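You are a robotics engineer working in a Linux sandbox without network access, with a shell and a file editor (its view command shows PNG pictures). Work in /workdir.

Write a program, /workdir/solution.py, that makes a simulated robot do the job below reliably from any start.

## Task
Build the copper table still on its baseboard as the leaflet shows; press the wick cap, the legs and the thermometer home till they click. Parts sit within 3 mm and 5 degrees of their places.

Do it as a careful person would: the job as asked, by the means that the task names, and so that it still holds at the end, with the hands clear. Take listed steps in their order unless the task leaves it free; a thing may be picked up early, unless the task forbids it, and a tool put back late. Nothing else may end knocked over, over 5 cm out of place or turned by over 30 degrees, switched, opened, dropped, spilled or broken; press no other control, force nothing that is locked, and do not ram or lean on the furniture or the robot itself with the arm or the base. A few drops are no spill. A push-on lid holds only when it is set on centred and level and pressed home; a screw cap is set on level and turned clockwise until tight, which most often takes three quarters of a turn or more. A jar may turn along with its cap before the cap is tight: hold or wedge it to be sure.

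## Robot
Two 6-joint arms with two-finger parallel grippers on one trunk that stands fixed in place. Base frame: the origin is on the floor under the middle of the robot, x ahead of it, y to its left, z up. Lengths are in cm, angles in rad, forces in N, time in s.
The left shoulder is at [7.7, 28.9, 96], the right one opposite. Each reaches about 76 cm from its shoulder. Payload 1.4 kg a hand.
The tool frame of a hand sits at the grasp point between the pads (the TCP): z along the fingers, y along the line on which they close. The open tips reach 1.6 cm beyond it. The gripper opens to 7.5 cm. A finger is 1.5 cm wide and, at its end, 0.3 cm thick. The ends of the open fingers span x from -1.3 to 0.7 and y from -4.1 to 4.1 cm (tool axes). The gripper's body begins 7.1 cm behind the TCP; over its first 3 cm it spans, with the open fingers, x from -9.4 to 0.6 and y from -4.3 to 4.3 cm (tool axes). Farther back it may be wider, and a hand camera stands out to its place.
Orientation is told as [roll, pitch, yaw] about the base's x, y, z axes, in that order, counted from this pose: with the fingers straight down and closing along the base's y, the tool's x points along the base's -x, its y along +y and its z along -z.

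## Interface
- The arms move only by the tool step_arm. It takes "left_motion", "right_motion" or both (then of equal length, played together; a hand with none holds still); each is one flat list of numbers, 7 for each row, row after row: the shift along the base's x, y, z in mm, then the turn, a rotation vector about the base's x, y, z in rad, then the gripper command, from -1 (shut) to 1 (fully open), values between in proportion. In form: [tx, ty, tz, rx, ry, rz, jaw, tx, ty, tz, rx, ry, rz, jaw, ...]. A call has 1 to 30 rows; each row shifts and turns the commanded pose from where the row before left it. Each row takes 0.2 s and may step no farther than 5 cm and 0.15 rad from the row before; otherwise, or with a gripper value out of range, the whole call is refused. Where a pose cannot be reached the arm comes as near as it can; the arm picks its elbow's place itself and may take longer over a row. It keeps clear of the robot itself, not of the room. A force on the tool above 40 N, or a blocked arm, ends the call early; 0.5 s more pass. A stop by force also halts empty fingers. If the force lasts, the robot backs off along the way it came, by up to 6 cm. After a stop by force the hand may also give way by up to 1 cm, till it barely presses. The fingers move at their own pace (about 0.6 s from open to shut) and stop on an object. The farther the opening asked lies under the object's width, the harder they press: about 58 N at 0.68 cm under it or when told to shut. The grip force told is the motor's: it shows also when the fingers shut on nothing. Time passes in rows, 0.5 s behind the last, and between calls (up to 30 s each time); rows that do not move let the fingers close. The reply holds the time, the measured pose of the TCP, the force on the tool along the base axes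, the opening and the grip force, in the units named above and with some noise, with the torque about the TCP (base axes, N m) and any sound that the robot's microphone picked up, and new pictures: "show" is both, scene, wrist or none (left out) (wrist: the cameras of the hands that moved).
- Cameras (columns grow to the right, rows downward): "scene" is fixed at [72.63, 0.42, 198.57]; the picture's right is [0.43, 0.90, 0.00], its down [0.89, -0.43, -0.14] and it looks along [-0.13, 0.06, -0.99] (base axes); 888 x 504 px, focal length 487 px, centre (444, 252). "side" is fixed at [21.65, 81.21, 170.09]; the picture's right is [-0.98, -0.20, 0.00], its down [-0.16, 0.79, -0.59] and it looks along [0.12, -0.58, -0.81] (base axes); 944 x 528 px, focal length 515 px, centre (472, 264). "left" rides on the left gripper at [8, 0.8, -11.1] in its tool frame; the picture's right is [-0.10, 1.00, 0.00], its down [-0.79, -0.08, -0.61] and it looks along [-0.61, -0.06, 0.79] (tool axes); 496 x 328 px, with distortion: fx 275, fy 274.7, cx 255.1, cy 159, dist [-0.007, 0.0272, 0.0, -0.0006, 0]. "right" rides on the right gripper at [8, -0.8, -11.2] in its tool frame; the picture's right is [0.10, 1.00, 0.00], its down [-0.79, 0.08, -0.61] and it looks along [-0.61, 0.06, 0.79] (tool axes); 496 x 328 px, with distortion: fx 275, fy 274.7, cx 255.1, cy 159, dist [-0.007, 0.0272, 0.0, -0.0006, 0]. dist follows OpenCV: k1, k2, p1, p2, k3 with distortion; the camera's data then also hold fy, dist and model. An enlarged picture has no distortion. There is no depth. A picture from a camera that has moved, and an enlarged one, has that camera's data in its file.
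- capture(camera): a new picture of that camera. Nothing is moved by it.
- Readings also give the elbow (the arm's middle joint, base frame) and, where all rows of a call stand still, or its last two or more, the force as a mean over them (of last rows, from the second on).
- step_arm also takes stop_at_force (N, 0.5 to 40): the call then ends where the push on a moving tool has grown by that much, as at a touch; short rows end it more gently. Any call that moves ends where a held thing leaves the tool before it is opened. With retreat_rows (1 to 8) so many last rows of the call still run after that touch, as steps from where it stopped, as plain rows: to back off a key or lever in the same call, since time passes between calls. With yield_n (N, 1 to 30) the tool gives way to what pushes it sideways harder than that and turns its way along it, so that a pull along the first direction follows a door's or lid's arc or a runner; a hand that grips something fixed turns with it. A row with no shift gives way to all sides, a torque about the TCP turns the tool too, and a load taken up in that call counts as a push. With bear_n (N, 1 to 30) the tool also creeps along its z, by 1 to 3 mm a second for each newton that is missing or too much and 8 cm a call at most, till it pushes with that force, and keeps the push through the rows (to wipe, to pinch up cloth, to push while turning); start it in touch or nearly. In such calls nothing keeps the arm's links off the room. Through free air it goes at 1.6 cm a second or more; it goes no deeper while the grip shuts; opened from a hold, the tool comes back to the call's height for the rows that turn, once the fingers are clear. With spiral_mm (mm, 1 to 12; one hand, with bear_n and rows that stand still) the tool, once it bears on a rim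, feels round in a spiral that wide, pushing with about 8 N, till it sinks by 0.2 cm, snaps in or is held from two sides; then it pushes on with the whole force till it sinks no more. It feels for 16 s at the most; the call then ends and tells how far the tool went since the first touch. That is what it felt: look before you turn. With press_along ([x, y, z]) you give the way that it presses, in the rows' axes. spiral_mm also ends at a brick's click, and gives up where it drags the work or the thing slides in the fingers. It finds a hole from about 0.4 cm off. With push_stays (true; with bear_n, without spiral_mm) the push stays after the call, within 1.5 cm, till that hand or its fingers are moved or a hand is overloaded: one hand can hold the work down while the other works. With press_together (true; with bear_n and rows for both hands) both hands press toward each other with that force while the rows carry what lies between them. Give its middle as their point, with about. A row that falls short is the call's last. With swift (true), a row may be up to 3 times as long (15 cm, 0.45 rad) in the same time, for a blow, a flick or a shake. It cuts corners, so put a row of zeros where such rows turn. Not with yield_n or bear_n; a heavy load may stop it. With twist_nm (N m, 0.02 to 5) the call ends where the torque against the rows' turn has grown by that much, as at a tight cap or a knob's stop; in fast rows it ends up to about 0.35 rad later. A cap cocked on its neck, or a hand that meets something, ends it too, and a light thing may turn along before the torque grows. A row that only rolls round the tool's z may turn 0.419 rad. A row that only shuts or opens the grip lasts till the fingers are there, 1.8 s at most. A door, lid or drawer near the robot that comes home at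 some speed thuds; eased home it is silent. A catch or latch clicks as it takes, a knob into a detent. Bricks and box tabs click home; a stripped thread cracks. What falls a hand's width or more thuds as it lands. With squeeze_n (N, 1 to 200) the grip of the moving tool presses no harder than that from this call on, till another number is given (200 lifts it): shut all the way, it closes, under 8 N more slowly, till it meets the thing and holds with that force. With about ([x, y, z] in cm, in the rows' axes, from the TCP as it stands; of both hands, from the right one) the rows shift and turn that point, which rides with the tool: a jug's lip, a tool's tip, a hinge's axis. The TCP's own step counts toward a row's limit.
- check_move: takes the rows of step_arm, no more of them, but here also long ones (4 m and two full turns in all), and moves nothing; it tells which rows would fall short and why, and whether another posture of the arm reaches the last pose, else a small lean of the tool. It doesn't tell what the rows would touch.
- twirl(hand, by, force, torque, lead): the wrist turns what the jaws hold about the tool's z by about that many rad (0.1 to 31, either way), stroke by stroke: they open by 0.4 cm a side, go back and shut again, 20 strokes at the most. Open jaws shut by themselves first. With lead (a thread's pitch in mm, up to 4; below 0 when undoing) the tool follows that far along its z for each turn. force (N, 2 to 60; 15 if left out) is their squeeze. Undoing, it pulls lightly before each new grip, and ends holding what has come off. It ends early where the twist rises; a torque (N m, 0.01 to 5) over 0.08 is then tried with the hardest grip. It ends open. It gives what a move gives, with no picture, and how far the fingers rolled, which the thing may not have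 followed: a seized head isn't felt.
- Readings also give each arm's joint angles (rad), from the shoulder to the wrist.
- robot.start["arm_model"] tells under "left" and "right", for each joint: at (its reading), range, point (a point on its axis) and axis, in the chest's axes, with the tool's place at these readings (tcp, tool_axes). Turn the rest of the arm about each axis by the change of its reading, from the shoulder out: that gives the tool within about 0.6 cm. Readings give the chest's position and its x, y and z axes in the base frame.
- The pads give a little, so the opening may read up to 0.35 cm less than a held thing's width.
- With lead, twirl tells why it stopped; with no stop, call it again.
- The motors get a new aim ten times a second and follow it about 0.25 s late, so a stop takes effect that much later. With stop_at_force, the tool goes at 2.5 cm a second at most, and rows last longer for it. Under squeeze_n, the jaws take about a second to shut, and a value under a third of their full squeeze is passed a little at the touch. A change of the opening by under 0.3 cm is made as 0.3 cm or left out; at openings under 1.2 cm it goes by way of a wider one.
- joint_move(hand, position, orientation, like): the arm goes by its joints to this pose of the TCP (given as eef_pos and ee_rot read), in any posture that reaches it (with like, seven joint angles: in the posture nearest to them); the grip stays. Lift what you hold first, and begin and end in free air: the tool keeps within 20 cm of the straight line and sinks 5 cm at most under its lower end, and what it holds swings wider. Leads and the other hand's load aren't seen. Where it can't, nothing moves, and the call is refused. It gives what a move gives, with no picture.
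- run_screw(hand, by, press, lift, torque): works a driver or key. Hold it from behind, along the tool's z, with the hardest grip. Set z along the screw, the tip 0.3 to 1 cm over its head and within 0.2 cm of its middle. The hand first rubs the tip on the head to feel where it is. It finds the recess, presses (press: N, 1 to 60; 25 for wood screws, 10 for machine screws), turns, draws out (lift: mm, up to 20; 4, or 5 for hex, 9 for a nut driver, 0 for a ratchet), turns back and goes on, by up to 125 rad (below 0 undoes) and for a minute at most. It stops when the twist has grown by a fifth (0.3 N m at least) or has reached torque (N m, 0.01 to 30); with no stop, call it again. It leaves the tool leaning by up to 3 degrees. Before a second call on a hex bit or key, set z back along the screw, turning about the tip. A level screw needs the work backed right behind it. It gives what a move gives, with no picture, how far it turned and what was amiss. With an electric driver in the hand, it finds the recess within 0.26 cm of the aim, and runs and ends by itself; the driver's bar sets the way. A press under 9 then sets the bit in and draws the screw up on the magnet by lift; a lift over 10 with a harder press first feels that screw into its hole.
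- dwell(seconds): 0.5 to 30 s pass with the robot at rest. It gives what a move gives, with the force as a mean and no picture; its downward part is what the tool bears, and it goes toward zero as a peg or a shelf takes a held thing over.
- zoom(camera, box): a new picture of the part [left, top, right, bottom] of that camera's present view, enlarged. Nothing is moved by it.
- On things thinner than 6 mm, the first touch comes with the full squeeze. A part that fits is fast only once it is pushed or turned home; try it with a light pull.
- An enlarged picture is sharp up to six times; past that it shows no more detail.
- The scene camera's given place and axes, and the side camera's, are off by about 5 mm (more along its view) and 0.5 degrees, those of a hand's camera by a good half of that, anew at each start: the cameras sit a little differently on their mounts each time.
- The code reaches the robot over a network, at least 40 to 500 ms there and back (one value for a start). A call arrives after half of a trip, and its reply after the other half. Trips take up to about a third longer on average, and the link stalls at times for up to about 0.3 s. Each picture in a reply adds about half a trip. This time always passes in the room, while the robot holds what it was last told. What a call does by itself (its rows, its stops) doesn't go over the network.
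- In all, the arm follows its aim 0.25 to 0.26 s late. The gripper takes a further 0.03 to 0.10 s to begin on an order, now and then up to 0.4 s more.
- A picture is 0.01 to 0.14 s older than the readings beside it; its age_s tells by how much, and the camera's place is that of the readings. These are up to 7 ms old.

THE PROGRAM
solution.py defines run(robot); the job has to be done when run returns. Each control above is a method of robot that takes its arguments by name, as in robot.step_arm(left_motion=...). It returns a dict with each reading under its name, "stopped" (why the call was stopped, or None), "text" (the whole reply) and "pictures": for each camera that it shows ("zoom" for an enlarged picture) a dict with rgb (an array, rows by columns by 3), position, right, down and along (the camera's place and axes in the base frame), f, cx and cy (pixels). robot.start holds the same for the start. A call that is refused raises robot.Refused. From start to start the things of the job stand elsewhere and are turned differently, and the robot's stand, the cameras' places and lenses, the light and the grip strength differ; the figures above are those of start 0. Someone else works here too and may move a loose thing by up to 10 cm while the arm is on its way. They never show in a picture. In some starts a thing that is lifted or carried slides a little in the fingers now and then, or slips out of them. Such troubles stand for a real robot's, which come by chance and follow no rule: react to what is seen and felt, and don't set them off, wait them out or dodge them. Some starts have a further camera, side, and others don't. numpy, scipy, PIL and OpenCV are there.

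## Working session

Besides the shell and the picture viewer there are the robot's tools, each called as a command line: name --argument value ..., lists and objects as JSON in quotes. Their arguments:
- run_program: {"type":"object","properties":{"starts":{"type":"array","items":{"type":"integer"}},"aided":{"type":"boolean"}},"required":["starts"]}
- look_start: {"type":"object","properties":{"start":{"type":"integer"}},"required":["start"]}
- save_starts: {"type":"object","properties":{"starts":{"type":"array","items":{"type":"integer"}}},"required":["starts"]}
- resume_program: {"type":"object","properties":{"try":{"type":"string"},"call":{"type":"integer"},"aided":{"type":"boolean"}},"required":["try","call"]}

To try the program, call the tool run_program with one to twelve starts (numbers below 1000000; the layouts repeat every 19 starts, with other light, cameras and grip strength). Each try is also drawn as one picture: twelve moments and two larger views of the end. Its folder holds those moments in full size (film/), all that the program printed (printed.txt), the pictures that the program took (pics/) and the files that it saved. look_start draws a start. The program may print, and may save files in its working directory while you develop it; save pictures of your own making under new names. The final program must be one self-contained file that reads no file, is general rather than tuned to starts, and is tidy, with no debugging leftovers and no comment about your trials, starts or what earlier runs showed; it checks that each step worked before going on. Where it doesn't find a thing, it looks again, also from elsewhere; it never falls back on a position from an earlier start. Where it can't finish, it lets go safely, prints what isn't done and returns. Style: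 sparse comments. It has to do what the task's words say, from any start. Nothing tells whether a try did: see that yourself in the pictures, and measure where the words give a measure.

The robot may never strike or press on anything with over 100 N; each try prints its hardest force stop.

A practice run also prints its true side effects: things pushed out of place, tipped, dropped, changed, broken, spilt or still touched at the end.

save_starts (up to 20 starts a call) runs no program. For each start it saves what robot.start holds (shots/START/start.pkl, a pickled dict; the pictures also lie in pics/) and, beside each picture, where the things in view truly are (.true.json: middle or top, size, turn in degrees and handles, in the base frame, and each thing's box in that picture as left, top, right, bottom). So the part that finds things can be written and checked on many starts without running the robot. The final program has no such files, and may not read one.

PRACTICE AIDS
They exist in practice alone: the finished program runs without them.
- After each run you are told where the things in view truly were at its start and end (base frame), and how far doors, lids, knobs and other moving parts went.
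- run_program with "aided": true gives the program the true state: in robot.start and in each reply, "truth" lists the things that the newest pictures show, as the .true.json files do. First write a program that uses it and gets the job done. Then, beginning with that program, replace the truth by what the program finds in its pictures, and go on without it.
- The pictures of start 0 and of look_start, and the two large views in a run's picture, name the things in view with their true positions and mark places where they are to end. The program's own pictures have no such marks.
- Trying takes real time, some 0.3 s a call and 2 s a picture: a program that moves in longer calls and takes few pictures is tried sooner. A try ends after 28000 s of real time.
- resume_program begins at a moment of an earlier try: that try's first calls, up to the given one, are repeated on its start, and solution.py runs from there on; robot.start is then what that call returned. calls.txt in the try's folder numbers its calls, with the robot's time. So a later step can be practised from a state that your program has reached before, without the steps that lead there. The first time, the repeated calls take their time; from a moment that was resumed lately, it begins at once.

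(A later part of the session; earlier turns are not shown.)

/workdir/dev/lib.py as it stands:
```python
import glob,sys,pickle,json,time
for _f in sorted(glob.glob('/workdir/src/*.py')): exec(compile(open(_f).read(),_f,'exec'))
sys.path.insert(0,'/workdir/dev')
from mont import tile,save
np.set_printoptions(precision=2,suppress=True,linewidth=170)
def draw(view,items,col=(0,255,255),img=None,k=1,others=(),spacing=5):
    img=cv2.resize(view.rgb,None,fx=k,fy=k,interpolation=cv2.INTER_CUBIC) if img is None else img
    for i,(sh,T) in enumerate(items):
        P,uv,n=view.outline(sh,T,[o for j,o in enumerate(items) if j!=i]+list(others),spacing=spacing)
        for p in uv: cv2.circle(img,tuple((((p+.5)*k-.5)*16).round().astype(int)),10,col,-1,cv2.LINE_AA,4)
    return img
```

```bash
cd /workdir; cat src/f_arm.py src/g_room.py
```

```text
# ---------------------------------------------------------------- cameras and arms

# For each joint: the dead band of its friction and the slack of its gears (rad), and its stiffness (N m / rad).
FRICTION = np.array([2.2, 11, 4.2, 2.8, 2.8, 2.8]) * 1e-3
SLACK = np.array([2.4, 0.5, 0.3, 0.2, 0.5, 0.7]) * 1e-3
STIFF = np.array([76, 76, 76, 11, 9.5, 9.5])
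OPEN = 7.5


class Mishap(Exception):
    """A step did not go as meant."""


class Link:
    """The robot, its newest readings and the clicks that it has heard."""

    def __init__(self, robot):
        self.robot, self.start, self.readings, self.clicks = robot, robot.start, dict(robot.start), 0

    def call(self, control, **arguments):
        try:
            reply = getattr(self.robot, control)(**arguments)
        except self.robot.Refused as refusal:
            raise Mishap("a call was refused: %s" % refusal)
        self.clicks += any(line.startswith("heard") and ("snap" in line or "click" in line) for line in reply["text"].splitlines())
        if control == "step_arm":
            self.readings.update(reply)
        return reply


class Camera:
    """A fixed camera; `drift` corrects its given place."""

    def __init__(self, link, name):
        self.link, self.name, self.drift = link, name, np.eye(4)
        self.lens = View(link.start["pictures"][name])

    def placed(self, given=None):
        return self.drift @ self.lens.T

    def zoom(self, lo, hi):
        pic = self.link.call("zoom", camera=self.name, box=[int(x) for x in (*lo, *hi)])["pictures"]["zoom"]
        return View(pic, self.placed(camera_pose(pic)))

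    def look(self, point, radius):
        """An enlarged picture of the room round a point."""
        lens, p = self.lens, apply(inv(self.placed()), point)
        depth = max(p[2], 1.0)
        half = lens.size * np.clip(radius * lens.f * norm(p) / depth ** 2 / lens.size[1], 1 / 12, 0.5)
        middle = np.clip(lens.c + lens.f * p[:2] / depth, half, lens.size - half)
        return self.zoom(middle - half, middle + half)

    def whole(self):
        pic = self.link.call("capture", camera=self.name)["pictures"][self.name]
        return View(pic, self.placed(camera_pose(pic)))

    def mosaic(self):
        """The whole view, pieced together from nine enlarged pictures."""
        whole = self.whole()
        rgb, f, c = cv2.resize(whole.rgb, None, fx=3, fy=3, interpolation=cv2.INTER_CUBIC), 3 * whole.f, 3 * whole.c + 1
        for corner in itertools.product(range(3), repeat=2):
            lo, hi = whole.size * corner // 3, whole.size * np.add(corner, 1) // 3
            tile, patch = self.zoom(lo, hi), rgb[3 * lo[1]:3 * hi[1], 3 * lo[0]:3 * hi[0]]
            M = np.c_[f / tile.f * np.eye(2), c - f / tile.f * tile.c - 3 * lo]
            sharp = cv2.warpAffine(tile.rgb, M, patch.shape[1::-1], flags=cv2.INTER_CUBIC, borderMode=cv2.BORDER_REPLICATE)
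            patch[:] = np.clip(sharp * (patch.mean((0, 1)) + 1) / (sharp.mean((0, 1)) + 1), 0, 255)
        return View(dict(rgb=rgb, f=f, cx=c[0] + 0.5, cy=c[1] + 0.5), whole.T)


def sag(q):
    """How far the links bend under their own weight, unseen by the motors."""
    upper, fore, hand = np.moveaxis(np.sin(np.cumsum(q[..., 1:4], -1) - [0, CRANK, CRANK]), -1, 0)
    sideways = 0.3 * np.sin(q[..., 4]) * np.cos(q[..., 1:4].sum(-1) - CRANK)
    return DEG * np.stack([0 * hand, 0.43 * upper + 0.26 * (fore - 1), 0.36 * (fore - 1) + 0.15 * hand, 0.6 * hand, sideways, 0 * hand], -1)


class Arm(Camera):
    """Works in true poses: `bias`, `mount` and `drift` correct what the motors and the camera's data tell.

    `lead` is how far each joint's command is ahead of its motor, `loose` how far its link is.
    """

    def __init__(self, link, name):
        super().__init__(link, name)
        self.jaw, self.stand, self.load, self.refuge, self.shunned = OPEN, np.eye(4), None, None, []
        self.bias, self.lead, self.loose = np.zeros((3, 6))
        self.mount = self.given_mount = inv(read_pose(link.start, name)) @ self.lens.T

    def motors(self, given=None):
        read = read_pose(self.link.readings, self.name) if given is None else given @ inv(self.given_mount)
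        return inverse(self.name, read)[0]

    def true(self, raw):
        return raw + self.bias + sag(raw)

    def raw(self, q):
        return q - self.bias - sag(q - self.bias)

    @property
    def q(self):
        return self.true(self.motors() + self.loose)

    @property
    def T(self):
        return self.drift @ forward(self.name, self.q)

    @property
    def width(self):
        return self.link.readings[self.name + "_grip_width"]

    def placed(self, given=None):
        return self.drift @ forward(self.name, self.true(self.motors(given) + self.loose)) @ self.mount

    def solve(self, T):
        q, slack = inverse(self.name, inv(self.drift) @ T)
        raw = self.raw(q)
        stretch = np.minimum(slack + 0.02, (raw[..., 2] - CRANK - 0.12) / 4)
        return q, np.minimum(stretch, np.minimum(raw - LOW, HIGH - raw).min(-1))

    def send(self, aims, **options):
        """One row for each set of joint commands; tells whether the robot took them all as given."""
        taken = True
        for i in range(0, len(aims), 30):
            before, part = self.motors(), aims[i:i + 30]
            poses = forward(self.name, np.vstack([before + self.lead, part]))
            rows = np.c_[gap(poses[:-1], poses[1:]) * [10, 10, 10, 1, 1, 1], np.full(len(part), self.jaw / 3.75 - 1)]
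            reply = self.link.call("step_arm", **{self.name + "_motion": rows.ravel().tolist()}, **options)
            self.loose = np.clip(self.loose + before - self.motors(), -SLACK, SLACK)
            self.lead = np.zeros(6) if reply["stopped"] else part[-1] - self.motors()
            if reply["stopped"]:
                raise Mishap("the %s arm was stopped: %s" % (self.name, reply["stopped"]))
            taken &= "out of reach" not in reply["text"]
        return taken

    def steer(self, aim, pace=0.02):
        start = self.motors() + self.lead
        return self.send(np.linspace(start, aim, int(np.abs(aim - start).max() / pace) + 3)[1:])

    def settle(self, before):
        """After a move in free air, a joint that has turned is led by just its dead band."""
        moved = self.motors() - before
        self.lead = np.where(np.abs(moved) > 0.0035, FRICTION * np.sign(moved), np.clip(self.lead, -FRICTION, FRICTION))

    def play(self, path, free=True):
        """One row for each posture; a joint that turns back is first led across its dead band."""
        path, band, before = np.vstack([self.q, path]), FRICTION + SLACK, self.motors()
        sides = [np.clip((self.lead - self.loose) / band, -1, 1)]
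        for d in np.diff(path, axis=0):
            sides.append(np.clip(sides[-1] + d / 0.003, -1, 1))
        if (np.abs(self.lead) > 0.035).any():
            self.steer(before + FRICTION * sides[0])
        self.send((self.raw(path) + band * np.array(sides))[1:])
        if free:
            self.settle(before)
            far = np.ptp(path, axis=0) > 0.03
            self.loose, self.lead = np.where(far, -SLACK * sides[-1], self.loose), np.where(far, FRICTION * sides[-1], self.lead)

    def line(self, T, free=True):
        start = self.T
        d = gap(start, T)
        n = int(max(norm(d[:3]) / 1.0, norm(d[3:]) / 0.06)) + 1
        q, slack = self.solve(np.array([nudged(start, d * (i + 1) / n) for i in range(n)]))
        if slack.min() < -0.03:
            raise Mishap("a pose is out of the %s arm's reach" % self.name)
        self.play(q, free)

    def trim(self, T, point=PAD):
        """A fine move for a point of the tool; a joint that would bring more doubt than gain stays still."""
        weights, before = 1 / np.r_[0.03, 0.03, 0.1, np.full(3, 0.45 * DEG)], self.motors()
        J, miss = (rates(self.name, self.q, point) * weights).T, gap(self.T @ pose(point), T @ pose(point)) * weights
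        used = np.array(list(itertools.product((0, 1), repeat=6)))
        d = np.linalg.pinv(J * used[:, None]) @ miss * used
        aims = np.where(used, self.loose + d + (FRICTION + SLACK) * np.sign(d), 0.6 * self.lead)
        doubt = used * norm(J, axis=0) * (0.0003 + 0.15 * np.abs(aims - d - self.lead))
        self.steer(before + aims[np.argmin(((d @ J.T - miss) ** 2 + doubt ** 2).sum(1))], 0.003)
        self.settle(before)

    def reach(self, T, within=0.1, tries=4):
        """Goes straight to a pose, then takes out what the soft joints leave."""
        for i in range(tries):
            off = norm(gap(self.T, T) * [1, 1, 0.7, 8, 8, 8])
            if off > within * (1 + 0.4 * i):
                self.line(T) if off > 0.6 else self.trim(T)

    def lower(self, depth, step):
        """Goes straight down in short steps; tells whether nothing held the hand up."""
        start = self.T
        for down in np.linspace(0, depth, int(abs(depth) / step) + 2)[1:]:
            self.line(shifted(start, -down * EZ), False)
            if self.T[2, 3] - start[2, 3] + down > 0.6:
                return False
        return True

    def pressing(self, q, force):
        """The commands that push straight down: each joint is led on by as much as its share of the force bends it."""
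        bend = rates(self.name, q, PAD)[..., 2] * -force / 100 / STIFF
        return self.raw(q) + bend + np.clip(bend, -FRICTION, FRICTION)

    def bear(self, T, force):
        return self.steer(self.pressing(self.solve(T)[0], force))

    def stroke(self, T, force):
        """Pushes down firmly for a moment and lets off again."""
        q, rise = self.solve(T)[0], np.linspace(3, force, int(force / 2.5))
        return self.send([self.pressing(q, f) for f in (*rise[1:], force, force, *rise[::-1])])

    def relax(self):
        """Takes off whatever push the hand's readings show."""
        for _ in range(5):
            force, torque = (np.array(self.link.readings[self.name + key]) for key in ("_contact_force", "_torque"))
            if norm(force) < 7:
                break
            self.lead = -rates(self.name, self.q, np.zeros(3)) @ np.r_[force / 100, torque] / STIFF
            self.steer(self.motors() + 0.25 * self.lead)
        self.lead = np.zeros(6)

    def follow(self, postures):
        """Goes through the postures, easing into and out of each."""
        path, u = [self.q], np.linspace(0, 1, 40)
        for q in postures:
            T = forward(self.name, path[-1] + np.outer(u, q - path[-1]))
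            d = gap(T[:-1], T[1:])
            rows = np.r_[0, np.cumsum(np.maximum(norm(d[:, :3], axis=1) / 4.0, norm(d[:, 3:], axis=1) / 0.12))]
            pace = np.r_[0.4, np.ones(int(rows[-1])), 0.45, 0.15]
            path += list(path[-1] + np.outer(np.interp(np.cumsum(pace) / pace.sum() * rows[-1], rows, u), q - path[-1]))
        self.play(path[1:])

    def grip(self, width, **options):
        self.jaw = float(np.clip(width, 0, OPEN))
        self.send(np.tile(self.motors() + self.lead, (4, 1)), **options)
        if self.load is None:
            self.lead = np.clip(self.lead, -FRICTION, FRICTION)

# ---------------------------------------------------------------- things, and the room between them

class Body:
    """A thing whose pose is kept relative to what carries it; `clarity` is how well it showed when last seen."""

    def __init__(self, kind, T=None):
        self.kind, self.shape, self.parent, self.local = kind, SHAPES[kind], None, T
        self.sure, self.clarity, self.clicked, self.width = False, 0, False, 0

    def put(self, T, parent=None):
        self.parent, self.local = parent, T if parent is None else inv(parent.T) @ T

    def bears(self, body):
        return body is self or isinstance(body.parent, Body) and self.bears(body.parent)

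    @property
    def T(self):
        return self.local if self.parent is None else self.parent.T @ self.local

    @property
    def centre(self):
        return apply(self.T, self.shape.centre)


def solids(bodies):
    return [(body.shape, body.T) for body in bodies]


def finger_section(z):
    """How thick a finger is, and where its back edge lies."""
    return (np.interp(z, [-7.1, -4.3, -1.5, -0.8, 1.6], [2.65, 1.84, 0.67, 0.55, 0.3]),
            np.interp(z, [-5.5, -4.3, 1.6], [-9.4, -5.8, -0.7]))


def finger_balls():
    for z in (1.45, 1, 0.5, 0, -0.55, -1.15, -1.8, -2.6, -3.5, -4.6, -6):
        thick, back = finger_section(z)
        for x in np.linspace(back + thick / 2, 0.7 - thick / 2, int((0.7 - back) / max(0.6, 0.8 * thick)) + 2):
            yield from ((x, side * thick / 2, z, thick / 2) for side in (-1, 1))


FINGERS = np.array(list(finger_balls()))
PALM = np.array([(x, y, -8.6, 2) for x in (-7.9, -5.5, -3.2, -0.9) for y in (-2.8, 0, 2.8)]
                + [(-4.4, 0, z, 3.6) for z in (-12, -15, -18)] + [(-8, 0, -13, 2.8)]
                + [(x, 0, -12, 1.5) for x in (0.5, 2.5, 4.5, 6.5)] + [(8.6, y, -11.9, 2.3) for y in (-0.7, 0.7)])
LINKS = np.array([(1 - u, u, 0) for u in np.linspace(0, 1, 7)] + [(0, 0.5, 0.5), (0, 0, 1)])
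RADII = np.r_[FINGERS[:, 3], PALM[:, 3], np.full(len(LINKS), 5.3)]
SPREAD = np.outer(np.r_[np.sign(FINGERS[:, 1]), np.zeros(len(PALM))], EY) / 2
GLOBE = unit([p for p in itertools.product(np.linspace(-1, 1, 5), repeat=3) if max(map(abs, p)) == 1])
TRUNK = cKDTree(Shape(box((-10, -45, 79), (18.2, 45, 88)), box((-10, -12, 88), (6, 12, 150)),
                      *[Lathe([(0, 88), (7, 88), (7, 99), (4, 103), (0, 103)], p[:2]) for p in ROOT.values()], grain=1.5).cloud)


def balls(arm, q, width):
    """The middles of spheres that wrap the fingers, the hand and the forearm."""
    T, joints, _ = chain(arm.name, q)
    hand = np.r_[FINGERS, PALM][:, :3] + np.multiply.outer(width, SPREAD)
    return apply(arm.drift, np.concatenate([apply(T, hand), LINKS @ joints[..., 2:5, :]], -2))


def trunk_gap(arm, q):
    return (TRUNK.query(balls(arm, q, 4)[..., 80:, :], distance_upper_bound=9)[0] - RADII[80:]).min(-1)


@functools.lru_cache
def gripper(width):
    fingers = [Hull([(x, side * (width / 2 + u), z) for z in span for u in (-0.03, finger_section(z)[0] + 0.08)
                     for x in (0.78, finger_section(z)[1] - 0.08)])
               for side in (-1, 1) for span in ((1.5, -1.5), (-1.5, -5.5, -7.1))]
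    return Shape(*fingers, box((-9.4, -4.3, -10.1), (0.6, 4.3, -7.1)), grain=2)


def screens(arm, own=False, q=None, width=None):
    """What an arm hides from a camera."""
    T, joints, _ = chain(arm.name, arm.q if q is None else q)
    out = [(gripper(round(arm.width if width is None else width, 1)), arm.drift @ T)]
    if not own:
        lens = apply(T, [(-4.4, 0, -12), (8, 0, -12), (9, 0, -12)])
        links = Tube(np.r_[joints[1:5], lens[:1]], 4.6)
        out.append((Shape(links, Tube(lens[:2], 0.9), Tube(lens[1:], 2.1), grain=3), arm.drift))
    return out


class Room:
    """Tells how much room an arm has among the given solids and the other arm."""

    def __init__(self, things, other=None, q=None):
        clouds = [apply(T, shape.cloud) for shape, T in things] + [TRUNK.data]
        if other is not None:
            P = balls(other, other.q if q is None else q, other.width)
            wide = RADII[:, None, None] + 3.2
            clouds.append(thinned((P[:, None] + wide * GLOBE).reshape(-1, 3), 1.2))
        self.tree = cKDTree(np.concatenate(clouds), balanced_tree=False, compact_nodes=False)

    def around(self, P, r, most):
        d = self.tree.query(P, distance_upper_bound=np.max(r) + most)[0]
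        return np.minimum((np.minimum(d, P[..., 2] - TABLE) - r).min(-1), most)

    def gaps(self, arm, q, width, load=None):
        """The room left round the fingers, round the rest of the arm and round what it carries."""
        P, cuts = balls(arm, q, width), (0, 80, len(FINGERS), len(RADII) - len(LINKS), len(RADII))
        tips, roots, palm, links = (self.around(P[..., a:b, :], RADII[a:b], 2) for a, b in zip(cuts, cuts[1:]))
        carried = 2 + 0 * tips
        if load is not None:
            shape, local = load
            carried = self.around(apply(arm.drift @ forward(arm.name, q) @ local, shape.points), 0.2, 2)
        return np.stack([np.minimum(tips, roots), np.minimum(palm, links), carried], -1)

    def passes(self, arm, start, end, width, load, least):
        """Whether the straight way between two postures keeps the room asked for, less so near its ends."""
        length = np.abs(end - start) @ [55, 55, 45, 28, 20, 12]
        u = np.linspace(0, 1, int(length / 1.2) + 3)[1:-1, None]
        need = np.minimum(np.minimum(least[0] + 0.1 * u * length, least[1] + 0.1 * (1 - u) * length), least[2])
        q = start + u * (end - start)
        return all((self.gaps(arm, q[k::5], width, load) >= need[k::5]).all() for k in range(min(5, len(q))))

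    def route(self, arm, goal, width, load=None):
        """Postures to pass on a clear way to the goal."""
        ends = np.array([arm.q, goal])
        rng = np.random.default_rng(0)
        raised = [q + lift * np.array([0, -1, bend, -bend / 2, 0, 0]) for q in ends for lift in (0.1, 0.2, 0.35, 0.55) for bend in (0, 1)]
        between = ends[0] + rng.uniform(-0.1, 1.1, (90, 1)) * (goal - ends[0]) + rng.normal([0, -0.25, 0.1, 0, 0, 0], 0.25, (90, 6))
        nodes = np.r_[raised, between]
        nodes = nodes[arm.solve(arm.drift @ forward(arm.name, nodes))[1] > 0.03]
        nodes = np.r_[ends, nodes]
        room = self.gaps(arm, nodes, width, load)
        for wanted in (1.7, 0.9, 0.4):
            least = np.minimum(room - 0.15, wanted)
            cost, known = norm((nodes[:, None] - nodes) * [1.4, 1.4, 1, 0.7, 0.5, 0.4], axis=2) + 0.1, set()
            tight = np.r_[False, False, room[2:].min(1) < wanted]
            cost[tight], cost[:, tight] = np.inf, np.inf
            for _ in range(120):
                far, before = dijkstra(cost, indices=1, return_predecessors=True)
                if np.isinf(far[0]):
                    break
                way = [0]
                while way[-1] != 1:
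                    way.append(before[way[-1]])
                for i, j in zip(way, way[1:]):
                    if (i, j) not in known and not self.passes(arm, nodes[i], nodes[j], width, load, (least[i], least[j], wanted)):
                        cost[i, j] = cost[j, i] = np.inf
                        break
                    known.add((i, j))
                else:
                    return nodes[way[1:]]
        raise Mishap("there is no clear way for the %s arm" % arm.name)
```

```bash
cd /workdir; cat src/h_plan.py src/h_survey.py
```

```text
# ---------------------------------------------------------------- the steps, and how each part is held

# on, at: its seat; gates: the heights over the seat at which it enters something; play: how far aside it may be then;
# turns: in how many turned ways it fits (36 for round parts); click: the push (N) to allow for;
# pads: (height on its axis, width there, cost) of the places to grip it
Part = collections.namedtuple("Part", "on at gates play turns click squeeze pads")
KIT = {
    "burner": Part("baseboard", (BURNER_X, 0, BOARD_TOP), [0.62], 0.11, 36, 0, 200, [(2.0, 5.2, 0)]),
    "cap": Part("burner", (0, 0, 2.76), [0.84], 0.06, 36, 14, 200, [(1.4, 2.7, 0)]),
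    "leg": Part("baseboard", (BURNER_X, 0, BOARD_TOP), [1.41], 0.06, 36, 20, 200, [(5, 1, 0), (6.5, 1, 0.1), (8, 1, 0.3)]),
    "ring": Part("baseboard", (BURNER_X, 0, BOARD_TOP + 9), [1.0], 0.13, 3, 0, 200, [(0.45, 2.3, 0), (0.85, 2.3, 4)]),
    "boiler": Part("ring", (0, 0, -2.2), [2.55], 0.1, 36, 0, 200, [(8.15, 5, 0)]),
    "sieve": Part("boiler", (0, 0, 5.38), [3.1], 0.1, 36, 0, 200, [(5.1, 1.27, 0)]),
    "glass": Part("baseboard", (GLASS_X, 0, BOARD_TOP), [0.52], 0.11, 36, 0, 25, [(3.4, 3.8, 0)]),
    "cooler": Part("baseboard", (PEDESTAL_X, 0, 8.03), [0.84], 0.06, 1, 0, 200, [(5, 5.74, 0), (6.6, 5.74, 0.1)]),
    "coil": Part("cooler", (0, 0, 0.3), [7.5, 5, 1.6], 0.1, 36, 0, 200, [(9, 1.88, 0), (4.8, 5.3, 2), (0.9, 0.56, 3)]),
    "head": Part("boiler", (0, 0, 7.7), [3.3, 1.2], 0.07, 1, 0, 200, [(8.7, 2.16, 0)]),
    "thermometer": Part("head", (0, 0, 5.62), [3.67], 0.08, 36, 18, 200, [(5, 3.6, 0), (2.6, 0.47, 2)]),
}
Plan = collections.namedtuple("Plan", "cost arm hold width")
TURNS = spin(np.arange(36) * 10 * DEG)
LOOSE = 1.4


@functools.lru_cache
def holds(kind):
    """Tool poses in a part's frame, by hold and by turn about its axis; the widths and costs of the holds."""
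    lies, found = kind in ("coil", "thermometer"), []
    leans, depths = (np.arange(-180, 180, 8), (0, 0.55)) if lies else (np.arange(-24, 100, 8), (0,))
    points = [(-0.3, -5.65), (-0.3, 5.65)] if kind == "ring" else [(0, 0)]
    for (z, width, cost), lean, shy, (x, y) in itertools.product(KIT[kind].pads, leans, depths, points):
        R = tool(0, lean * DEG)
        found.append((pose([x, y, z] - R @ (PAD + shy * EZ), R), width, cost + 1.5 * shy + abs(lean - (80 if lies else 12)) / 80))
    if kind == "thermometer":
        found += [(pose(5 * EZ - 2.45 * R[:, 2], R), 1.03, 2) for R in tool(0, 0, [-90 * DEG, 90 * DEG])]
    poses, widths, costs = map(np.array, zip(*found))
    return TURNS @ poses[:, None], widths, costs


def opening(width):
    return np.minimum(width + LOOSE, OPEN)


def failed(arm, q):
    """How often a step has gone wrong in about this posture."""
    return sum(np.abs(q - bad).max(-1) < 0.3 for bad in arm.shunned)


def effort(arm, room, T, width, wanted=True, push=0):
    """How awkward each tool pose is for an arm: infinite where it is out of reach or has no room."""
    q, slack = arm.solve(T)
    cost = 7 * np.maximum(0.18 - slack, 0) + 0.3 * np.abs(q[..., 4]) + 0.1 * np.abs(q[..., 5])
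    cost = np.where((slack > 0.025) & wanted, cost + 1.5 * failed(arm, q), np.inf)
    ok = np.isfinite(cost)
    if push and ok.any():
        aims = arm.pressing(q[ok], push)
        free = (aims > LOW + [0, 0, CRANK + 0.1, 0, 0, 0]).all(1) & (aims < HIGH).all(1) & (trunk_gap(arm, aims) > 0.3)
        cost[ok] += np.where(free, 2 * np.abs(aims - q[ok]).max(1), np.inf)
        ok = np.isfinite(cost)
    if room is not None and ok.any():
        fingers, rest, _ = room.gaps(arm, q[ok], np.broadcast_to(width, ok.shape)[ok]).T
        crowd = 2.5 * np.maximum(0.65 - fingers, 0) + 0.6 * np.maximum(1.6 - rest, 0)
        cost[ok] += np.where((fingers > 0.08) & (rest > 0.1), crowd, np.inf)
    return cost


def best_turn(cost, turns):
    """For each hold, the least cost among the turns that leave a part looking the same."""
    return np.tile(cost.reshape(*cost.shape[:-1], turns, -1).min(-2), turns)


def way_out(arm, room, T, width, rise):
    """The shift that takes open fingers clear of a part, if there is one and the hand can also rise."""
    back = -T[:3, 2]
    ways = unit([back, 2 * back + EZ, back + EZ, back + 2.5 * EZ, EZ, back - 0.4 * EZ, EZ]) * np.r_[np.full(6, 4.5), rise][:, None]
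    q, slack = arm.solve(shifted(T, ways[:, None] * np.linspace(0.2, 1, 5)[:, None]))
    gaps = room.gaps(arm, q, width)
    score = np.minimum(gaps[..., 0], 0.6).mean(1) + 0.3 * gaps[:, -1, :2].min(1) - 0.02 * np.arange(7)
    ok = (slack.min(1) > 0.01) & (gaps[..., :2].min((1, 2)) > 0.05)
    if slack[-1].min() > 0.01 and gaps[-1, :, 1].min() > 0.05 and ok[:-1].any():
        return ways[np.argmax(np.where(ok, score, -9)[:-1])]


SIGHT = unit([-0.4, 0, 0.92])


def vantages(arm, room, point, ranges, lowest=0):
    """Postures with room to spare from which a hand's camera has the point in clear view, and where that camera is."""
    yaw, lean, far = np.reshape(np.meshgrid(np.arange(24) * 15 * DEG, np.arange(-12, 73, 12) * DEG, ranges), (3, -1))
    R = tool(yaw, lean)
    eye = point - R @ SIGHT * far[:, None]
    T = pose(eye - R @ arm.mount[:3, 3], R)
    q, slack = arm.solve(T)
    ok = (slack > 0.1) & (np.minimum(T[:, 2, 3], eye[:, 2] - 2) > lowest)
    ok[ok] = room.gaps(arm, q[ok], arm.jaw).min(-1) > 1.9
    return q[ok], eye[ok]

# ---------------------------------------------------------------- finding things on the table

# For each thing, the plainest first: a point in its thickest part, and a radius that it covers there from any side.
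CORES = {"leaflet": ((0, 3, 5), 3.5), "baseboard": ((0, 0, 1.8), 5), "block": ((0, 0, 2), 2), "ring": ((0, 0, 0), 3),
         "boiler": ((0, 0, 4), 3), "head": ((0, 0, 3.3), 2.3), "cooler": ((0, 0, 7), 1.2), "sieve": ((0, 0, 1.8), 1.4),
         "burner": ((0, 0, 1.5), 1.4), "cap": ((0, 0, 1), 0.7), "coil": ((0, 0, 4.8), 0.8), "thermometer": ((0, 0, 5), 0.3),
         "leg": ((0, 0, 5), 0.25), "glass": ((0, 0, 2.3), 0), "rest": ((0, 0, 1), 3)}
SPANS = {"ring": 120, "rest": 180, "cooler": 360, "coil": 360}
ROUND = ("burner", "cap", "leg", "boiler", "sieve", "glass", "thermometer")
ON_SIDE = rot(90 * DEG * EY)


def resting(kind, R):
    """The pose on the table with this turn, with the thing's core over the origin."""
    core = R @ CORES[kind][0]
    return pose([-core[0], -core[1], TABLE - (0 if R[2, 2] == 1 else (SHAPES[kind].cloud @ R[2]).min())], R)


def as_laid_out(kind):
    if kind == "coil":
        return [resting(kind, ON_SIDE @ rot(roll * EZ)) for roll in (0, np.pi)]
    if kind == "thermometer":
        return [resting(kind, rot(tilt * DEG * EY)) for tilt in (90, 99, 72)]
    return [shifted(resting(kind, np.eye(3)), EZ * (1.8 if kind == "ring" else 0))]


@functools.lru_cache
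def as_fallen(kind):
    """All the poses in which a part can come to rest."""
    cloud, i = SHAPES[kind].cloud, np.arange(3000)
    z = 1 - (2 * i + 1) / len(i)
    ups = np.r_[[EZ, -EZ], np.c_[np.sqrt(1 - z * z) * np.cos(2.4 * i), np.sqrt(1 - z * z) * np.sin(2.4 * i), z]]
    height = -((cloud[ConvexHull(cloud).vertices] - cloud.mean(0)) @ ups.T).min(0)
    stable, kept = height <= height[cKDTree(ups).query(ups, 25)[1]].min(1), []
    for up in ups[stable][np.argsort(height[stable])]:
        alike = [abs(np.arccos(u[2]) - np.arccos(up[2])) < 0.25 if kind in ROUND + ("ring", "coil") else u @ up > 0.9 for u in kept]
        if not any(alike):
            kept.append(up)
    return [resting(kind, rot(np.pi * EX) if up[2] == -1 else rot(swing(up, EZ))) for up in kept[:5]]


def as_set_down(kind):
    """The poses in which a part may be left on the table, the handiest first."""
    return ([] if kind == "leg" else as_laid_out(kind)[:1]) + as_fallen(kind)[:1 if kind == "leg" else 3]


def doubt_at_rest(T, shift, turn):
    """The belief in the pose of a thing that stands, or lies and may have rolled."""
    if abs(T[2, 2]) > 0.97:
        return belief([shift, shift, 0.12], [0.6, 0.6, turn])
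    side = unit(np.cross(EZ, T[:3, 2]))
    doubt = belief([shift, shift, 0.15], [0.6, 4, turn], np.c_[np.cross(side, EZ), side, EZ])
    roll = np.r_[0, 0, 0, T[:3, 2]] * 6 * turn * DEG
    return np.linalg.inv(np.linalg.inv(doubt) + np.outer(roll, roll))


def merit(fit):
    return fit.total - 0.25 * fit.count


def refine(view, group, T, shift, turn, others):
    """The fit of a thing at rest near the pose T."""
    shape = group[0][0]
    F = pose(apply(T, shape.centre))
    L = inv(F) @ T
    fit = seek([view.around(F[:3, 3], shape.radius + 2 + 3 * shift)], [(s, L @ M) for s, M in group], F, doubt_at_rest(T, shift, turn), others)
    fit.T = fit.T @ L
    return fit


def best_spin(views, kind, T, others, span):
    """The fit of a nearly round thing, turned about its own axis by up to half the span either way."""
    shape, prior = SHAPES[kind], belief(0.1, [0.4, 0.4, 4], T[:3, :3])
    views = [view.around(apply(T, shape.centre), shape.radius + 3) for view in views]
    return max((Fit(views, [(shape, np.eye(4))], T @ spin(a * DEG), prior, others, (6, 3)) for a in np.arange(-span / 2, span / 2, 8)), key=merit)


def respun(views, part, others):
    """The pose of a nearly round part, turned about its axis if that fits the pictures clearly better."""
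    now, best = (best_spin(views, part.kind, part.T, others, span) for span in (16, 360))
    return part.T @ spin(heading((inv(part.T) @ best.T)[:, 0])) if merit(best) > merit(now) + 4 else part.T


def within(corners, P, margin):
    sides = ConvexHull(corners[:, :2]).equations
    return (P[..., :2] @ sides[:, :2].T + sides[:, 2]).max(-1) < margin


class Survey:
    """Searches a picture for things that stand out from the table's own colour."""

    def __init__(self, view):
        self.view = view
        self.pixel = norm(view.on_plane(view.c, TABLE) - view.eye) / view.f
        self.flat = view.smaller(max(1, 0.15 / self.pixel))
        tint = np.diff(np.log(cv2.GaussianBlur(self.flat.rgb, (0, 0), 1) + 8.0), axis=2)
        uv = self.flat.project(np.reshape(np.mgrid[28:66, -50:51, TABLE:TABLE + 1], (3, -1)).T)
        samples = tint[tuple(uv[self.flat.holds(uv)].astype(int).T[::-1])]
        for _ in range(3):
            colour = np.median(samples, 0)
            samples = samples[norm(samples - colour, axis=1) <= np.percentile(norm(samples - colour, axis=1), 75)]
        bare = cv2.morphologyEx(np.uint8(norm(tint - colour, axis=2) < 0.11), cv2.MORPH_OPEN, np.ones((5, 5)))
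        _, labels, stats, _ = cv2.connectedComponentsWithStats(bare)
        self.bare = labels == 1 + np.argmax(stats[1:, cv2.CC_STAT_AREA])
        corners = cv2.convexHull(np.argwhere(self.bare)[:, ::-1].astype(np.int32))
        self.inside = cv2.fillConvexPoly(np.zeros_like(bare), corners, 1) > 0
        self.corners = self.flat.on_plane(corners[:, 0], TABLE)

    def covered(self, things):
        mask = np.zeros(self.bare.shape, np.uint8)
        for shape, T in things:
            for solid in shape.solids:
                for piece in solid.pieces():
                    if apply(inv(self.flat.T) @ T, piece)[:, 2].min() > 1:
                        cv2.fillConvexPoly(mask, cv2.convexHull(self.flat.project(apply(T, piece)).astype(np.int32)), 1)
        return cv2.dilate(mask, np.ones((5, 5))) > 0

    def spots(self, kind, known, height, apart):
        """Places where a thing's core may be."""
        radius = CORES[kind][1]
        depth = cv2.distanceTransform(np.uint8(~known & ~(self.bare & (radius > 0))), cv2.DIST_L2, 5)
        near = cv2.dilate(np.uint8(self.inside), np.ones((21, 21))) > 0
        uv = np.argwhere(near & (depth > 0))[::3, ::-1]
        P = self.flat.on_plane(uv, height)
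        ok = depth[uv[:, 1], uv[:, 0]] * norm(P - self.flat.eye, axis=1) / self.flat.f >= radius
        P = P[ok & within(self.corners, P, 1.5) & (norm(P[:, :2] - [6, 0], axis=1) < 105)] * [1, 1, 0]
        spots = []
        while len(P):
            close = np.abs(P - P[0]).max(1) <= 2 * apart
            close &= np.abs(P - P[close].min(0)).max(1) <= 2 * apart
            spots.append((P[close].min(0) + P[close].max(0)) / 2)
            P = P[~close] if close.any() else P[1:]
        return spots

    def find(self, kind, rests, others, extras=()):
        """The best fits of a thing anywhere on the table."""
        shape, known, found = SHAPES[kind], self.covered(others), []
        group, pixel = [(shape, np.eye(4)), *extras], np.clip(shape.radius / 30, 0.15, 0.7)
        view, reach = self.view.smaller(max(1, pixel / self.pixel)), max(4, shape.radius / 2)
        window = int(reach / pixel) + 4
        free = np.pad(cv2.resize(np.float32(~known), tuple(view.size), interpolation=cv2.INTER_AREA), window)
        maps = [m * free for m in view.edge_maps(window)]
        for rest in rests:
            core, count = apply(rest, CORES[kind][0]), int(np.clip(2 * shape.radius / pixel, 24, 60))
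            if abs(rest[2, 2]) > 0.99 and kind in ROUND + ("ring",):
                count = 1
            for spot in self.spots(kind, known, core[2], reach):
                guesses = pose(spot) @ spin(np.arange(count) * 2 * np.pi / count) @ rest
                for score, T, shift in hunt(view, maps, group, guesses, window)[:12]:
                    at = view.on_plane(view.project(spot + core) + shift, core[2])
                    found.append((score, shifted(T, at - spot - core)))
        fits, tried = [], []
        for _, T in sorted(found, key=lambda c: -c[0]):
            if len(fits) < 6 and all(norm(gap(T, U) * [1, 1, 1, 3, 3, 3]) > 1.2 for U in tried) and self.stands_out(kind, T, known):
                tried.append(T)
                fits.append(refine(self.view, group, T, 2.5 * pixel, 5, others))
        fits = sorted(fits, key=merit)[-3 if kind == "coil" else -1:]
        if kind in SPANS:
            fits = [refine(self.view, group, best_spin([self.view], kind, fit.T, others, SPANS[kind]).T, 0.2, 2, others) for fit in fits]
        return fits

    def stands_out(self, kind, T, known):
        """Whether a thing at this pose is on the table, and covers something that is not yet accounted for."""
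        P = apply(T, SHAPES[kind].points)
        foot, uv = P[P[:, 2] < P[:, 2].min() + 1], self.flat.project(P)
        u, v = uv[self.flat.holds(uv)].astype(int).T
        odd = np.sum(self.inside[v, u] & ~self.bare[v, u] & ~known[v, u]) / len(P)
        plain = len(u) == len(P) and kind in ("glass", "cooler") and np.mean(known[v, u]) < 0.6
        return plain and np.mean(within(self.corners, foot, 0.5)) > 0.9 or odd > 0.17
```

```bash
cd /workdir; cat src/i_cell.py; cat dev/x5.py; cat dev/hooks.py
```

```text
# ---------------------------------------------------------------- the two arms at the table

PARK = {"left": np.array([1.45, -0.25, 1.95, 1.3, 0, 0]), "right": np.array([-1.45, -0.25, 1.95, 1.3, 0, 0])}


class Cell:
    def __init__(self, robot):
        self.link = Link(robot)
        self.arms = [Arm(self.link, name) for name in HANDS]
        self.fixed = [Camera(self.link, name) for name in ("scene", "side") if name in robot.start["pictures"]]
        self.things = [Body(kind) for kind in CORES for _ in range(3 if kind == "leg" else 1)]
        self.board, self.corners, self.calibrated = self.named("baseboard"), None, False

    def other(self, arm):
        return self.arms[arm is self.arms[0]]

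    def named(self, kind):
        return next(body for body in self.things if body.kind == kind)

    def besides(self, *bodies):
        return [body for body in self.things if body.local is not None and body not in bodies]

    def hiding(self, camera, *but):
        """The solids that may stand between a camera and the given bodies."""
        return solids(b for b in self.besides(*but) if b.sure) + [s for arm in self.arms for s in screens(arm, arm is camera)]

    def travel(self, arm, q):
        room, part = Room(solids(self.besides(arm.load)), self.other(arm)), arm.load
        way = room.route(arm, q, arm.width, (part.shape, part.local)) if part else room.route(arm, q, arm.jaw)
        arm.refuge = None
        arm.follow(way)
        if np.abs(q - arm.q).max() > 0.03:
            arm.follow([q])
        arm.refuge = arm.T

    def park(self, *arms):
        for arm in arms or sorted(self.arms, key=lambda arm: -arm.T[2, 3]):
            if np.abs(PARK[arm.name] - arm.q).max() > 0.15:
                self.travel(arm, PARK[arm.name])
            arm.drift, arm.refuge = arm.stand, None

    def register(self, camera, focus, radius, *but, doubt=0.2):
        """A picture of the room round a point, with the camera's place corrected by what it sees of the still."""
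        view, F, still = camera.look(focus, radius), pose(focus), [b for b in self.besides(*but) if self.board.bears(b)]
        group = sorted([(b.shape, inv(F) @ b.T) for b in still], key=lambda g: norm(apply(g[1], g[0].centre)))
        fit = seek([view], group, F, belief(doubt, 0.3), self.hiding(camera, *still))
        view.tied = fit.score > 0.25 and fit.count > 60
        if view.tied:
            camera.drift, view.T = F @ inv(fit.T) @ camera.drift, F @ inv(fit.T) @ view.T
        return view

    def lookouts(self):
        """The fixed cameras, then the hands' cameras over one place after another."""
        for camera in self.fixed:
            if self.board.sure:
                self.register(camera, self.board.centre, 20, doubt=1)
            yield camera, Survey(camera.mosaic())
        if self.calibrated or not self.board.sure:
            places = [body.centre for body in self.besides() if not body.sure]
            for point in places + [np.array([x, y, TABLE]) for x in (40, 66) for y in (42, 12, -12, -42)]:
                arm = self.arms[int(point[1] < 0)]
                postures, eyes = vantages(arm, Room(solids(self.besides()), self.other(arm)), point, (28, 38), TABLE + 14)
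                if len(postures) and not arm.load:
                    self.travel(arm, postures[np.argmax(unit(eyes - point)[:, 2])])
                    view = arm.whole()
                    yield arm, Survey(view)
                    self.park(arm)

    def find(self, body, camera, survey):
        """Takes the best fit of a thing in a survey as its place, if that is about as clear as the last."""
        kind, known, ring = body.kind, body.local is not None, self.named("ring")
        riders = {b: inv(body.T) @ b.T for b in self.besides(body) if body.bears(b)}
        if kind == "block" and not known:
            riders = dict(zip((b for b in self.things if b.kind == "leg"), (pose([x, 0, 0.6]) for x in PEGS)))
        extras, others = [(b.shape, L) for b, L in riders.items()], self.hiding(camera, body, *riders)
        fits = [refine(survey.view, [(body.shape, np.eye(4)), *extras], body.T, 0.4, 2, others)] if known else []
        if kind == "rest" and ring.sure and ring.parent is None:
            fits.append(best_spin([survey.view], kind, shifted(ring.T, EZ * (TABLE - ring.T[2, 3])), others, SPANS[kind]))
        if known or kind != "leg":
            fits += survey.find(kind, as_laid_out(kind), others, extras)
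        if known and kind in KIT and (kind == "ring" or max(fit.score for fit in fits) < 0.55):
            fits += survey.find(kind, as_fallen(kind), others)
        fit = max(fits, key=merit, default=None)
        if body.parent and self.board.bears(body) and fit.score < 0.45:
            body.sure = fits[0].score > 0.12 or fits[0].count < 25
        elif fit and fit.score > max(0.2, body.clarity - 0.1):
            if not body.parent or norm(fit.T[:3] - body.T[:3], axis=0)[2:] @ [5, 1] > 0.8:
                body.put(fit.T)
                body.clicked = False
            turn = np.sqrt(np.linalg.inv(fit.info + belief(1, 20))[5, 5])
            body.clarity, body.sure = fit.score, fit.score > 0.32 and (kind not in ("ring", "cooler") or turn < 1.3 * DEG)
            for rider in [] if known else riders:
                rider.parent, rider.local, rider.sure = body, riders[rider], True

    def search(self):
        """Looks for whatever is not surely placed, from one camera after another."""
        wanted = [body for body in self.things if not body.sure]
        self.park()
        for body in wanted:
            body.clarity = 0
        for camera, survey in self.lookouts() if wanted else ():
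            if self.corners is None:
                self.corners = survey.corners
            for body in wanted:
                if not body.sure:
                    self.find(body, camera, survey)
            if all(body.sure for body in wanted if body.kind != "rest"):
                break
        for body in wanted:
            body.sure, body.clarity = body.sure or self.calibrated and body.clarity > 0, 0
        self.park()

    def glance(self):
        """Checks with the scene camera that each thing is still where it was."""
        camera, view = self.fixed[0], None
        for body in sorted((b for b in self.besides() if b.sure and not b.clicked and not isinstance(b.parent, Arm)), key=lambda b: b.centre[1]):
            if view is None or view.holds(view.project(apply(body.T, body.shape.points))).mean() < 0.9:
                view = camera.look(body.centre + max(18 - body.shape.radius, 0) * EY, 26)
            fit = refine(view, [(body.shape, np.eye(4))], body.T, 0.3, 1, self.hiding(camera, body))
            moved = norm(apply(fit.T, body.shape.centre) - body.centre) > (0.5 if body is self.board else 1)
            if fit.count > 25:
                body.sure, body.clarity = fit.score > max(0.13, 0.6 * body.clarity) and not moved, fit.score

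    def calibrate(self):
        """Looks at the baseboard from several sides and works out the offsets of the arms and of their stand."""
        board, sights, x, middle = self.board, [], np.zeros(30), pose(self.board.T[:3, 3])
        first, drifts, corners = [(b, b.T) for b in self.besides() if not b.parent], [c.drift for c in self.fixed], self.corners
        doubt = np.r_[np.tile(np.r_[np.array([1, 1, 1, 3, 3, 3]) * DEG, np.full(3, 0.3), np.full(3, 0.3 * DEG)], 2),
                      1.5, 1.5, 0.7, 0.5 * DEG, DEG, 2 * DEG]

        def misses(x):
            level = np.array([0, 0, 1, 1, 1, 0])
            stand, table = (nudged(middle, x[24:] * mask) @ inv(middle) for mask in (level, 1 - level))
            for arm, own in zip(self.arms, x[:24].reshape(2, 12)):
                arm.bias, arm.mount, arm.stand, arm.drift = own[:6], nudged(arm.given_mount, own[6:]), stand, stand
            for body, T in first:
                body.put(table @ T)
            for camera, drift in zip(self.fixed, drifts):
                camera.drift, self.corners = table @ drift, apply(table, corners)
            out = [W @ gap(T @ inv(stand @ forward(arm.name, arm.true(raw)) @ arm.mount) @ board.T @ inv(L), seen)
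                   for arm, raw, T, L, seen, W in sights]
            return np.r_[np.ravel([r / (1 + r @ r / 30) ** 0.25 for r in out]), x / doubt]

        misses(x)
        for arm in self.arms:
            postures, eyes = vantages(arm, Room(solids(self.besides()), self.other(arm)), board.centre, (25, 33, 42), TABLE + 16)
            apart, good = 0.02 * eyes[:, 2] - norm(postures[:, 4:], axis=1), 0
            for i in range(min(9, len(postures))):
                q = postures[np.argmax(apart)]
                apart = np.minimum(apart if i else np.inf, norm((postures - q) * [1.5, 1.5, 1.5, 1, 1, 0.6], axis=1))
                self.travel(arm, q)
                view = arm.zoom((70, 0), (426, 235))
                F, wide = pose(view.eye), 3.5 if good == 0 else 2 if good < 3 else 0.8
                along, L = unit(board.centre - view.eye), inv(F) @ board.T
                guesses = [nudged(F, np.r_[along * a, along * b * DEG] * wide) for a in (-0.5, 0, 0.5) for b in (-1.4, -0.7, 0, 0.7, 1.4)]
                fit = seek([view], [(board.shape, L)], F, belief(0.6 * wide, wide), self.hiding(arm, board), guesses)
                if fit.score > 0.35 and fit.count > 150:
                    spread = np.linalg.inv(fit.info + belief(9, 30)) + np.linalg.inv(belief(0.06, 0.08))
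                    sights.append((arm, arm.motors() + arm.loose, view.T, L, fit.T, np.linalg.cholesky(np.linalg.inv(spread)).T))
                    for _ in range(3):
                        r = misses(x)
                        J = np.array([misses(x + d) - r for d in np.diag(doubt) / 100]).T * 100
                        x = x - doubt * np.linalg.lstsq(J, r, rcond=None)[0]
                    misses(x)
                    good += 1
                if good == 6:
                    break
            if good < 3:
                raise Mishap("the %s hand's camera does not find the baseboard" % arm.name)
            self.park(arm)
        self.glance()
        self.calibrated = board.sure
        return np.mean(misses(x) ** 2)
exec(open('/workdir/dev/lib.py').read()); exec(open('/workdir/dev/hooks.py').read())
_run=run
def run(robot):
    profile()
    try: _run(Spy(robot))
    except Exception: log(traceback.format_exc()); print('CRASH')
    signal.setitimer(signal.ITIMER_PROF,0)
    log('END real %.0f'%(time.time()-T0)); pickle.dump(REC,open('rec.pkl','wb')); pickle.dump(PROF,open('prof.pkl','wb'))
# development wrapper: logging, overlays, checkpoints
import os,types,traceback,resource
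LOG=open('log.txt','w'); T0=time.time(); CALLS=[0]; NOW=[0]; REC=[]
def log(*a):
    print('[%d %.0fs]'%(CALLS[0],NOW[0]),*[np.round(x,2) if isinstance(x,(float,np.ndarray,np.floating)) else x for x in a],file=LOG,flush=True)
def g6(d): return np.r_[np.round(d[:3]*10,1),np.round(d[3:]/DEG,1)]
class Spy:
    def __init__(s,robot): s.r=robot; s.start=robot.start; s.Refused=robot.Refused; s.truth={}
    def __getattr__(s,n):
        def f(**k):
            r=getattr(s.r,n)(**k); CALLS[0]+=1; NOW[0]=r.get('t',NOW[0])
            extra=[l for l in r['text'].split('\n') if not l.startswith(('t:','left_','right_','chest','truth','left joints allow','right joints allow','stops so far'))]
            if n=='step_arm':
                if r['stopped'] or extra: log('   step |',' / '.join([r['stopped'] or '']+extra)[:260])
            elif any('heard' in l for l in extra): log('   heard in',n,extra)
            return r
        return f
_seek=seek; SHOTS=[0]; DRAW=[True]
def seek(views,group,T,prior,others=(),guesses=None):
    f=_seek(views,group,T,prior,others,guesses); who=sys._getframe(1).f_code.co_name
    if who=='refine': return f
    SHOTS[0]+=1; name=[k for k,s in SHAPES.items() if s is group[0][0]][0]
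    log('    seek#%d'%SHOTS[0],who,name,'score %.2f n %d strain %.1f'%(f.score,f.count,f.strain),g6(gap(T,f.T)))
    if DRAW[0]:
        os.makedirs('fits',exist_ok=True)
        ims=[draw(v,[(s,f.T@L) for s,L in group],others=others,spacing=7) for v in views]
        cv2.imwrite('fits/%03d.jpg'%SHOTS[0],tile(ims,len(ims))[...,::-1],[1,85])
    return f
def after(cls,name,say):
    old=getattr(cls,name)
    def new(self,*a,**k):
        try: r=old(self,*a,**k)
        except Mishap as e: log('  !!',name,e); raise
        say(self,r,*a,**k); return r
    setattr(cls,name,new)
def _bear(s,r,T,F):
    R=s.link.readings; h=s.name; log('   bear',F,'dev',g6(gap(T@pose(PAD),s.T@pose(PAD))),'F',R[h+'_contact_force'],R[h+'_torque'],'lean %.0f'%np.degrees(np.arccos(np.clip(-T[2,2],-1,1))))
    REC.append(dict(tag='bear',F=F,hand=h,raw=s.motors(),lead=s.lead.copy(),force=R[h+'_contact_force'],torque=R[h+'_torque'],kind=s.load and s.load.kind))
after(Arm,'bear',_bear); after(Arm,'stroke',lambda s,r,T,F: log('   stroke',F,r,'dev',g6(gap(T@pose(PAD),s.T@pose(PAD)))))
after(Arm,'lower',lambda s,r,depth,step: log('   lower',r,depth,'F',s.link.readings[s.name+'_contact_force']))
after(Arm,'trim',lambda s,r,T,point=PAD: log('   trim',g6(gap(T@pose(point),s.T@pose(point)))))
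_send=Arm.send
def send(s,aims,**k):
    a=dict(tag='send',who=sys._getframe(2).f_code.co_name+'/'+sys._getframe(3).f_code.co_name,hand=s.name,raw0=s.motors(),lead0=s.lead.copy(),aims=np.array(aims)); REC.append(a); r=_send(s,aims,**k); a['raw1']=s.motors(); return r
Arm.send=send
after(Job,'measure',lambda s,r,*a: log('   measure',g6(-r)))
after(Job,'enter',lambda s,r,*a: log('  enter',r))
after(Job,'press',lambda s,r,*a: log('  pressed',r))
after(Job,'carry',lambda s,r,arm,g: log('  carried',arm.load.kind,'w',arm.width,'lean %.0f'%np.degrees(np.arccos(-arm.T[2,2]))))
after(Job,'post',lambda s,r,*a: log('  post',r.name))
after(Job,'calibrate',lambda s,r: log('CAL',r,g6(gap(np.eye(4),s.arms[0].stand))[3:],[list(np.round(a.bias/DEG,1)) for a in s.arms][0][:0],*[np.r_[a.bias/DEG] for a in s.arms]))
after(Job,'choose',lambda s,r,p,*a: sys._getframe(2).f_code.co_name=='fetch' and log('  choose',p.kind,'%.2f'%r.cost,*(r.arm and (r.arm.name,'lean %.0f'%np.degrees(np.arccos(np.clip(-r.hold[2,2],-1,1))),'z %.1f'%apply(r.hold,PAD)[2]) or ())))
after(Job,'detour',lambda s,r,p,*a: log('  detour',p.kind,r[0],r[1] and r[2][:3,3]))
after(Job,'take',lambda s,r,p,plan: log('  took',p.kind,'w',plan.arm.width,'local',g6(gap(pose(PAD),p.local@plan.hold@pose(PAD)))))
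after(Job,'seat',lambda s,r,*a: log('SEATED',g6(r)))
after(Job,'find',lambda s,r,b,cam,sv: log('  find',b.kind,cam.name,'sure' if b.sure else 'UNSURE',b.clarity,b.local is not None and np.r_[b.centre,b.T[2,2]]))
after(Job,'glance',lambda s,r: log('  glance',*['%s%s %.2f'%('' if b.sure else '**',b.kind[:4],b.clarity) for b in s.besides()]))
after(Job,'set_down',lambda s,r,*a: log('  set down'))
after(Job,'recover',lambda s,r,*a: log('  recovered',[(a.width,a.load and a.load.kind) for a in s.arms]))
_adv=Job.advance
def advance(s,part,n):
    log('STEP',part.kind,n,'real %.0f cpu %.0f mem %.0f'%(time.time()-T0,time.process_time(),resource.getrusage(0).ru_maxrss/1024)); pickle.dump((CALLS[0],[(b.kind,b.local is not None and b.T,b.parent and s.things.index(b.parent) if isinstance(b.parent,Body) else None,b.sure,b.clarity,b.clicked) for b in s.things],[(a.bias,a.mount,a.stand,a.lead,a.loose,a.jaw) for a in s.arms],[c.drift for c in s.fixed],s.corners,{s.things.index(b):p for b,p in s.sockets.items()},[(c.lens.T,c.lens.f,c.lens.c,c.lens.size) for c in s.fixed+s.arms],[a.given_mount for a in s.arms]),open('state%d.pkl'%CALLS[0],'wb'))
    try: _adv(s,part,n)
    except Mishap as e: log('MISHAP',e); raise
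Job.advance=advance
NAMES={'still baseboard':'baseboard','spirit burner':'burner','wick cap':'cap','stand leg':'leg','stand ring':'ring','copper boiler':'boiler','herb sieve':'sieve','receiving glass':'glass','copper cooler':'cooler','copper coil':'coil','onion head':'head','dial thermometer':'thermometer','ring rest':'rest','drilled parts block':'block','leaflet':'leaflet'}
def from_truth(t):
    k=NAMES[t['name']]; T=pose([*t['centre'][:2],t['foot_top_z'][0]],rot(EZ*t['yaw']*DEG))
    return k,T@pose({'head':[-4.85,0,0],'cooler':[-1.9,0,0],'leaflet':[0,-9.65,0]}.get(k,[0,0,0]))

_respun=respun
def respun(views,part,others):
    T=_respun(views,part,others); log('   respun %.0f'%np.degrees(heading((inv(part.T)@T)[:,0]))); return T
def resumed(robot,path):
    calls,things,arms,drifts,corners,sockets,lenses,mounts=pickle.load(open(path,'rb')); CALLS[0]=calls
    st=dict(robot.dwell(seconds=0.5)); names=['scene','side'][:len(drifts)]+list(HANDS)
    st['pictures']={n:robot.capture(camera=n)['pictures'][n] for n in names}; robot.start=st
    j=Job(robot); j.corners=corners; j.calibrated=bool(sockets); j.sockets={j.things[i]:p for i,p in sockets.items()}
    for c,d in zip(j.fixed,drifts): c.drift=d
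    for a,s,m in zip(j.arms,arms,mounts): a.bias,a.mount,a.stand,a.lead,a.loose,a.jaw=s; a.given_mount=m; a.drift=a.stand
    for b,(k,T,p,sure,cl,ck) in zip(j.things,things): b.local=None if T is False else T; b.sure,b.clarity,b.clicked=sure,cl,ck
    Ts=[b.local for b in j.things]
    for b,T,t in zip(j.things,Ts,things):
        if t[2] is not None: b.parent,b.local=j.things[t[2]],inv(Ts[t[2]])@T
    return j
import signal
PROF=collections.Counter()
def _tick(sig,fr):
    seen=set()
    while fr: seen.add(fr.f_code.co_qualname); fr=fr.f_back
    PROF.update(seen)
def profile():
    try: signal.signal(signal.SIGPROF,_tick); signal.setitimer(signal.ITIMER_PROF,0.1,0.1)
    except Exception as e: log('no profiler',e)
```

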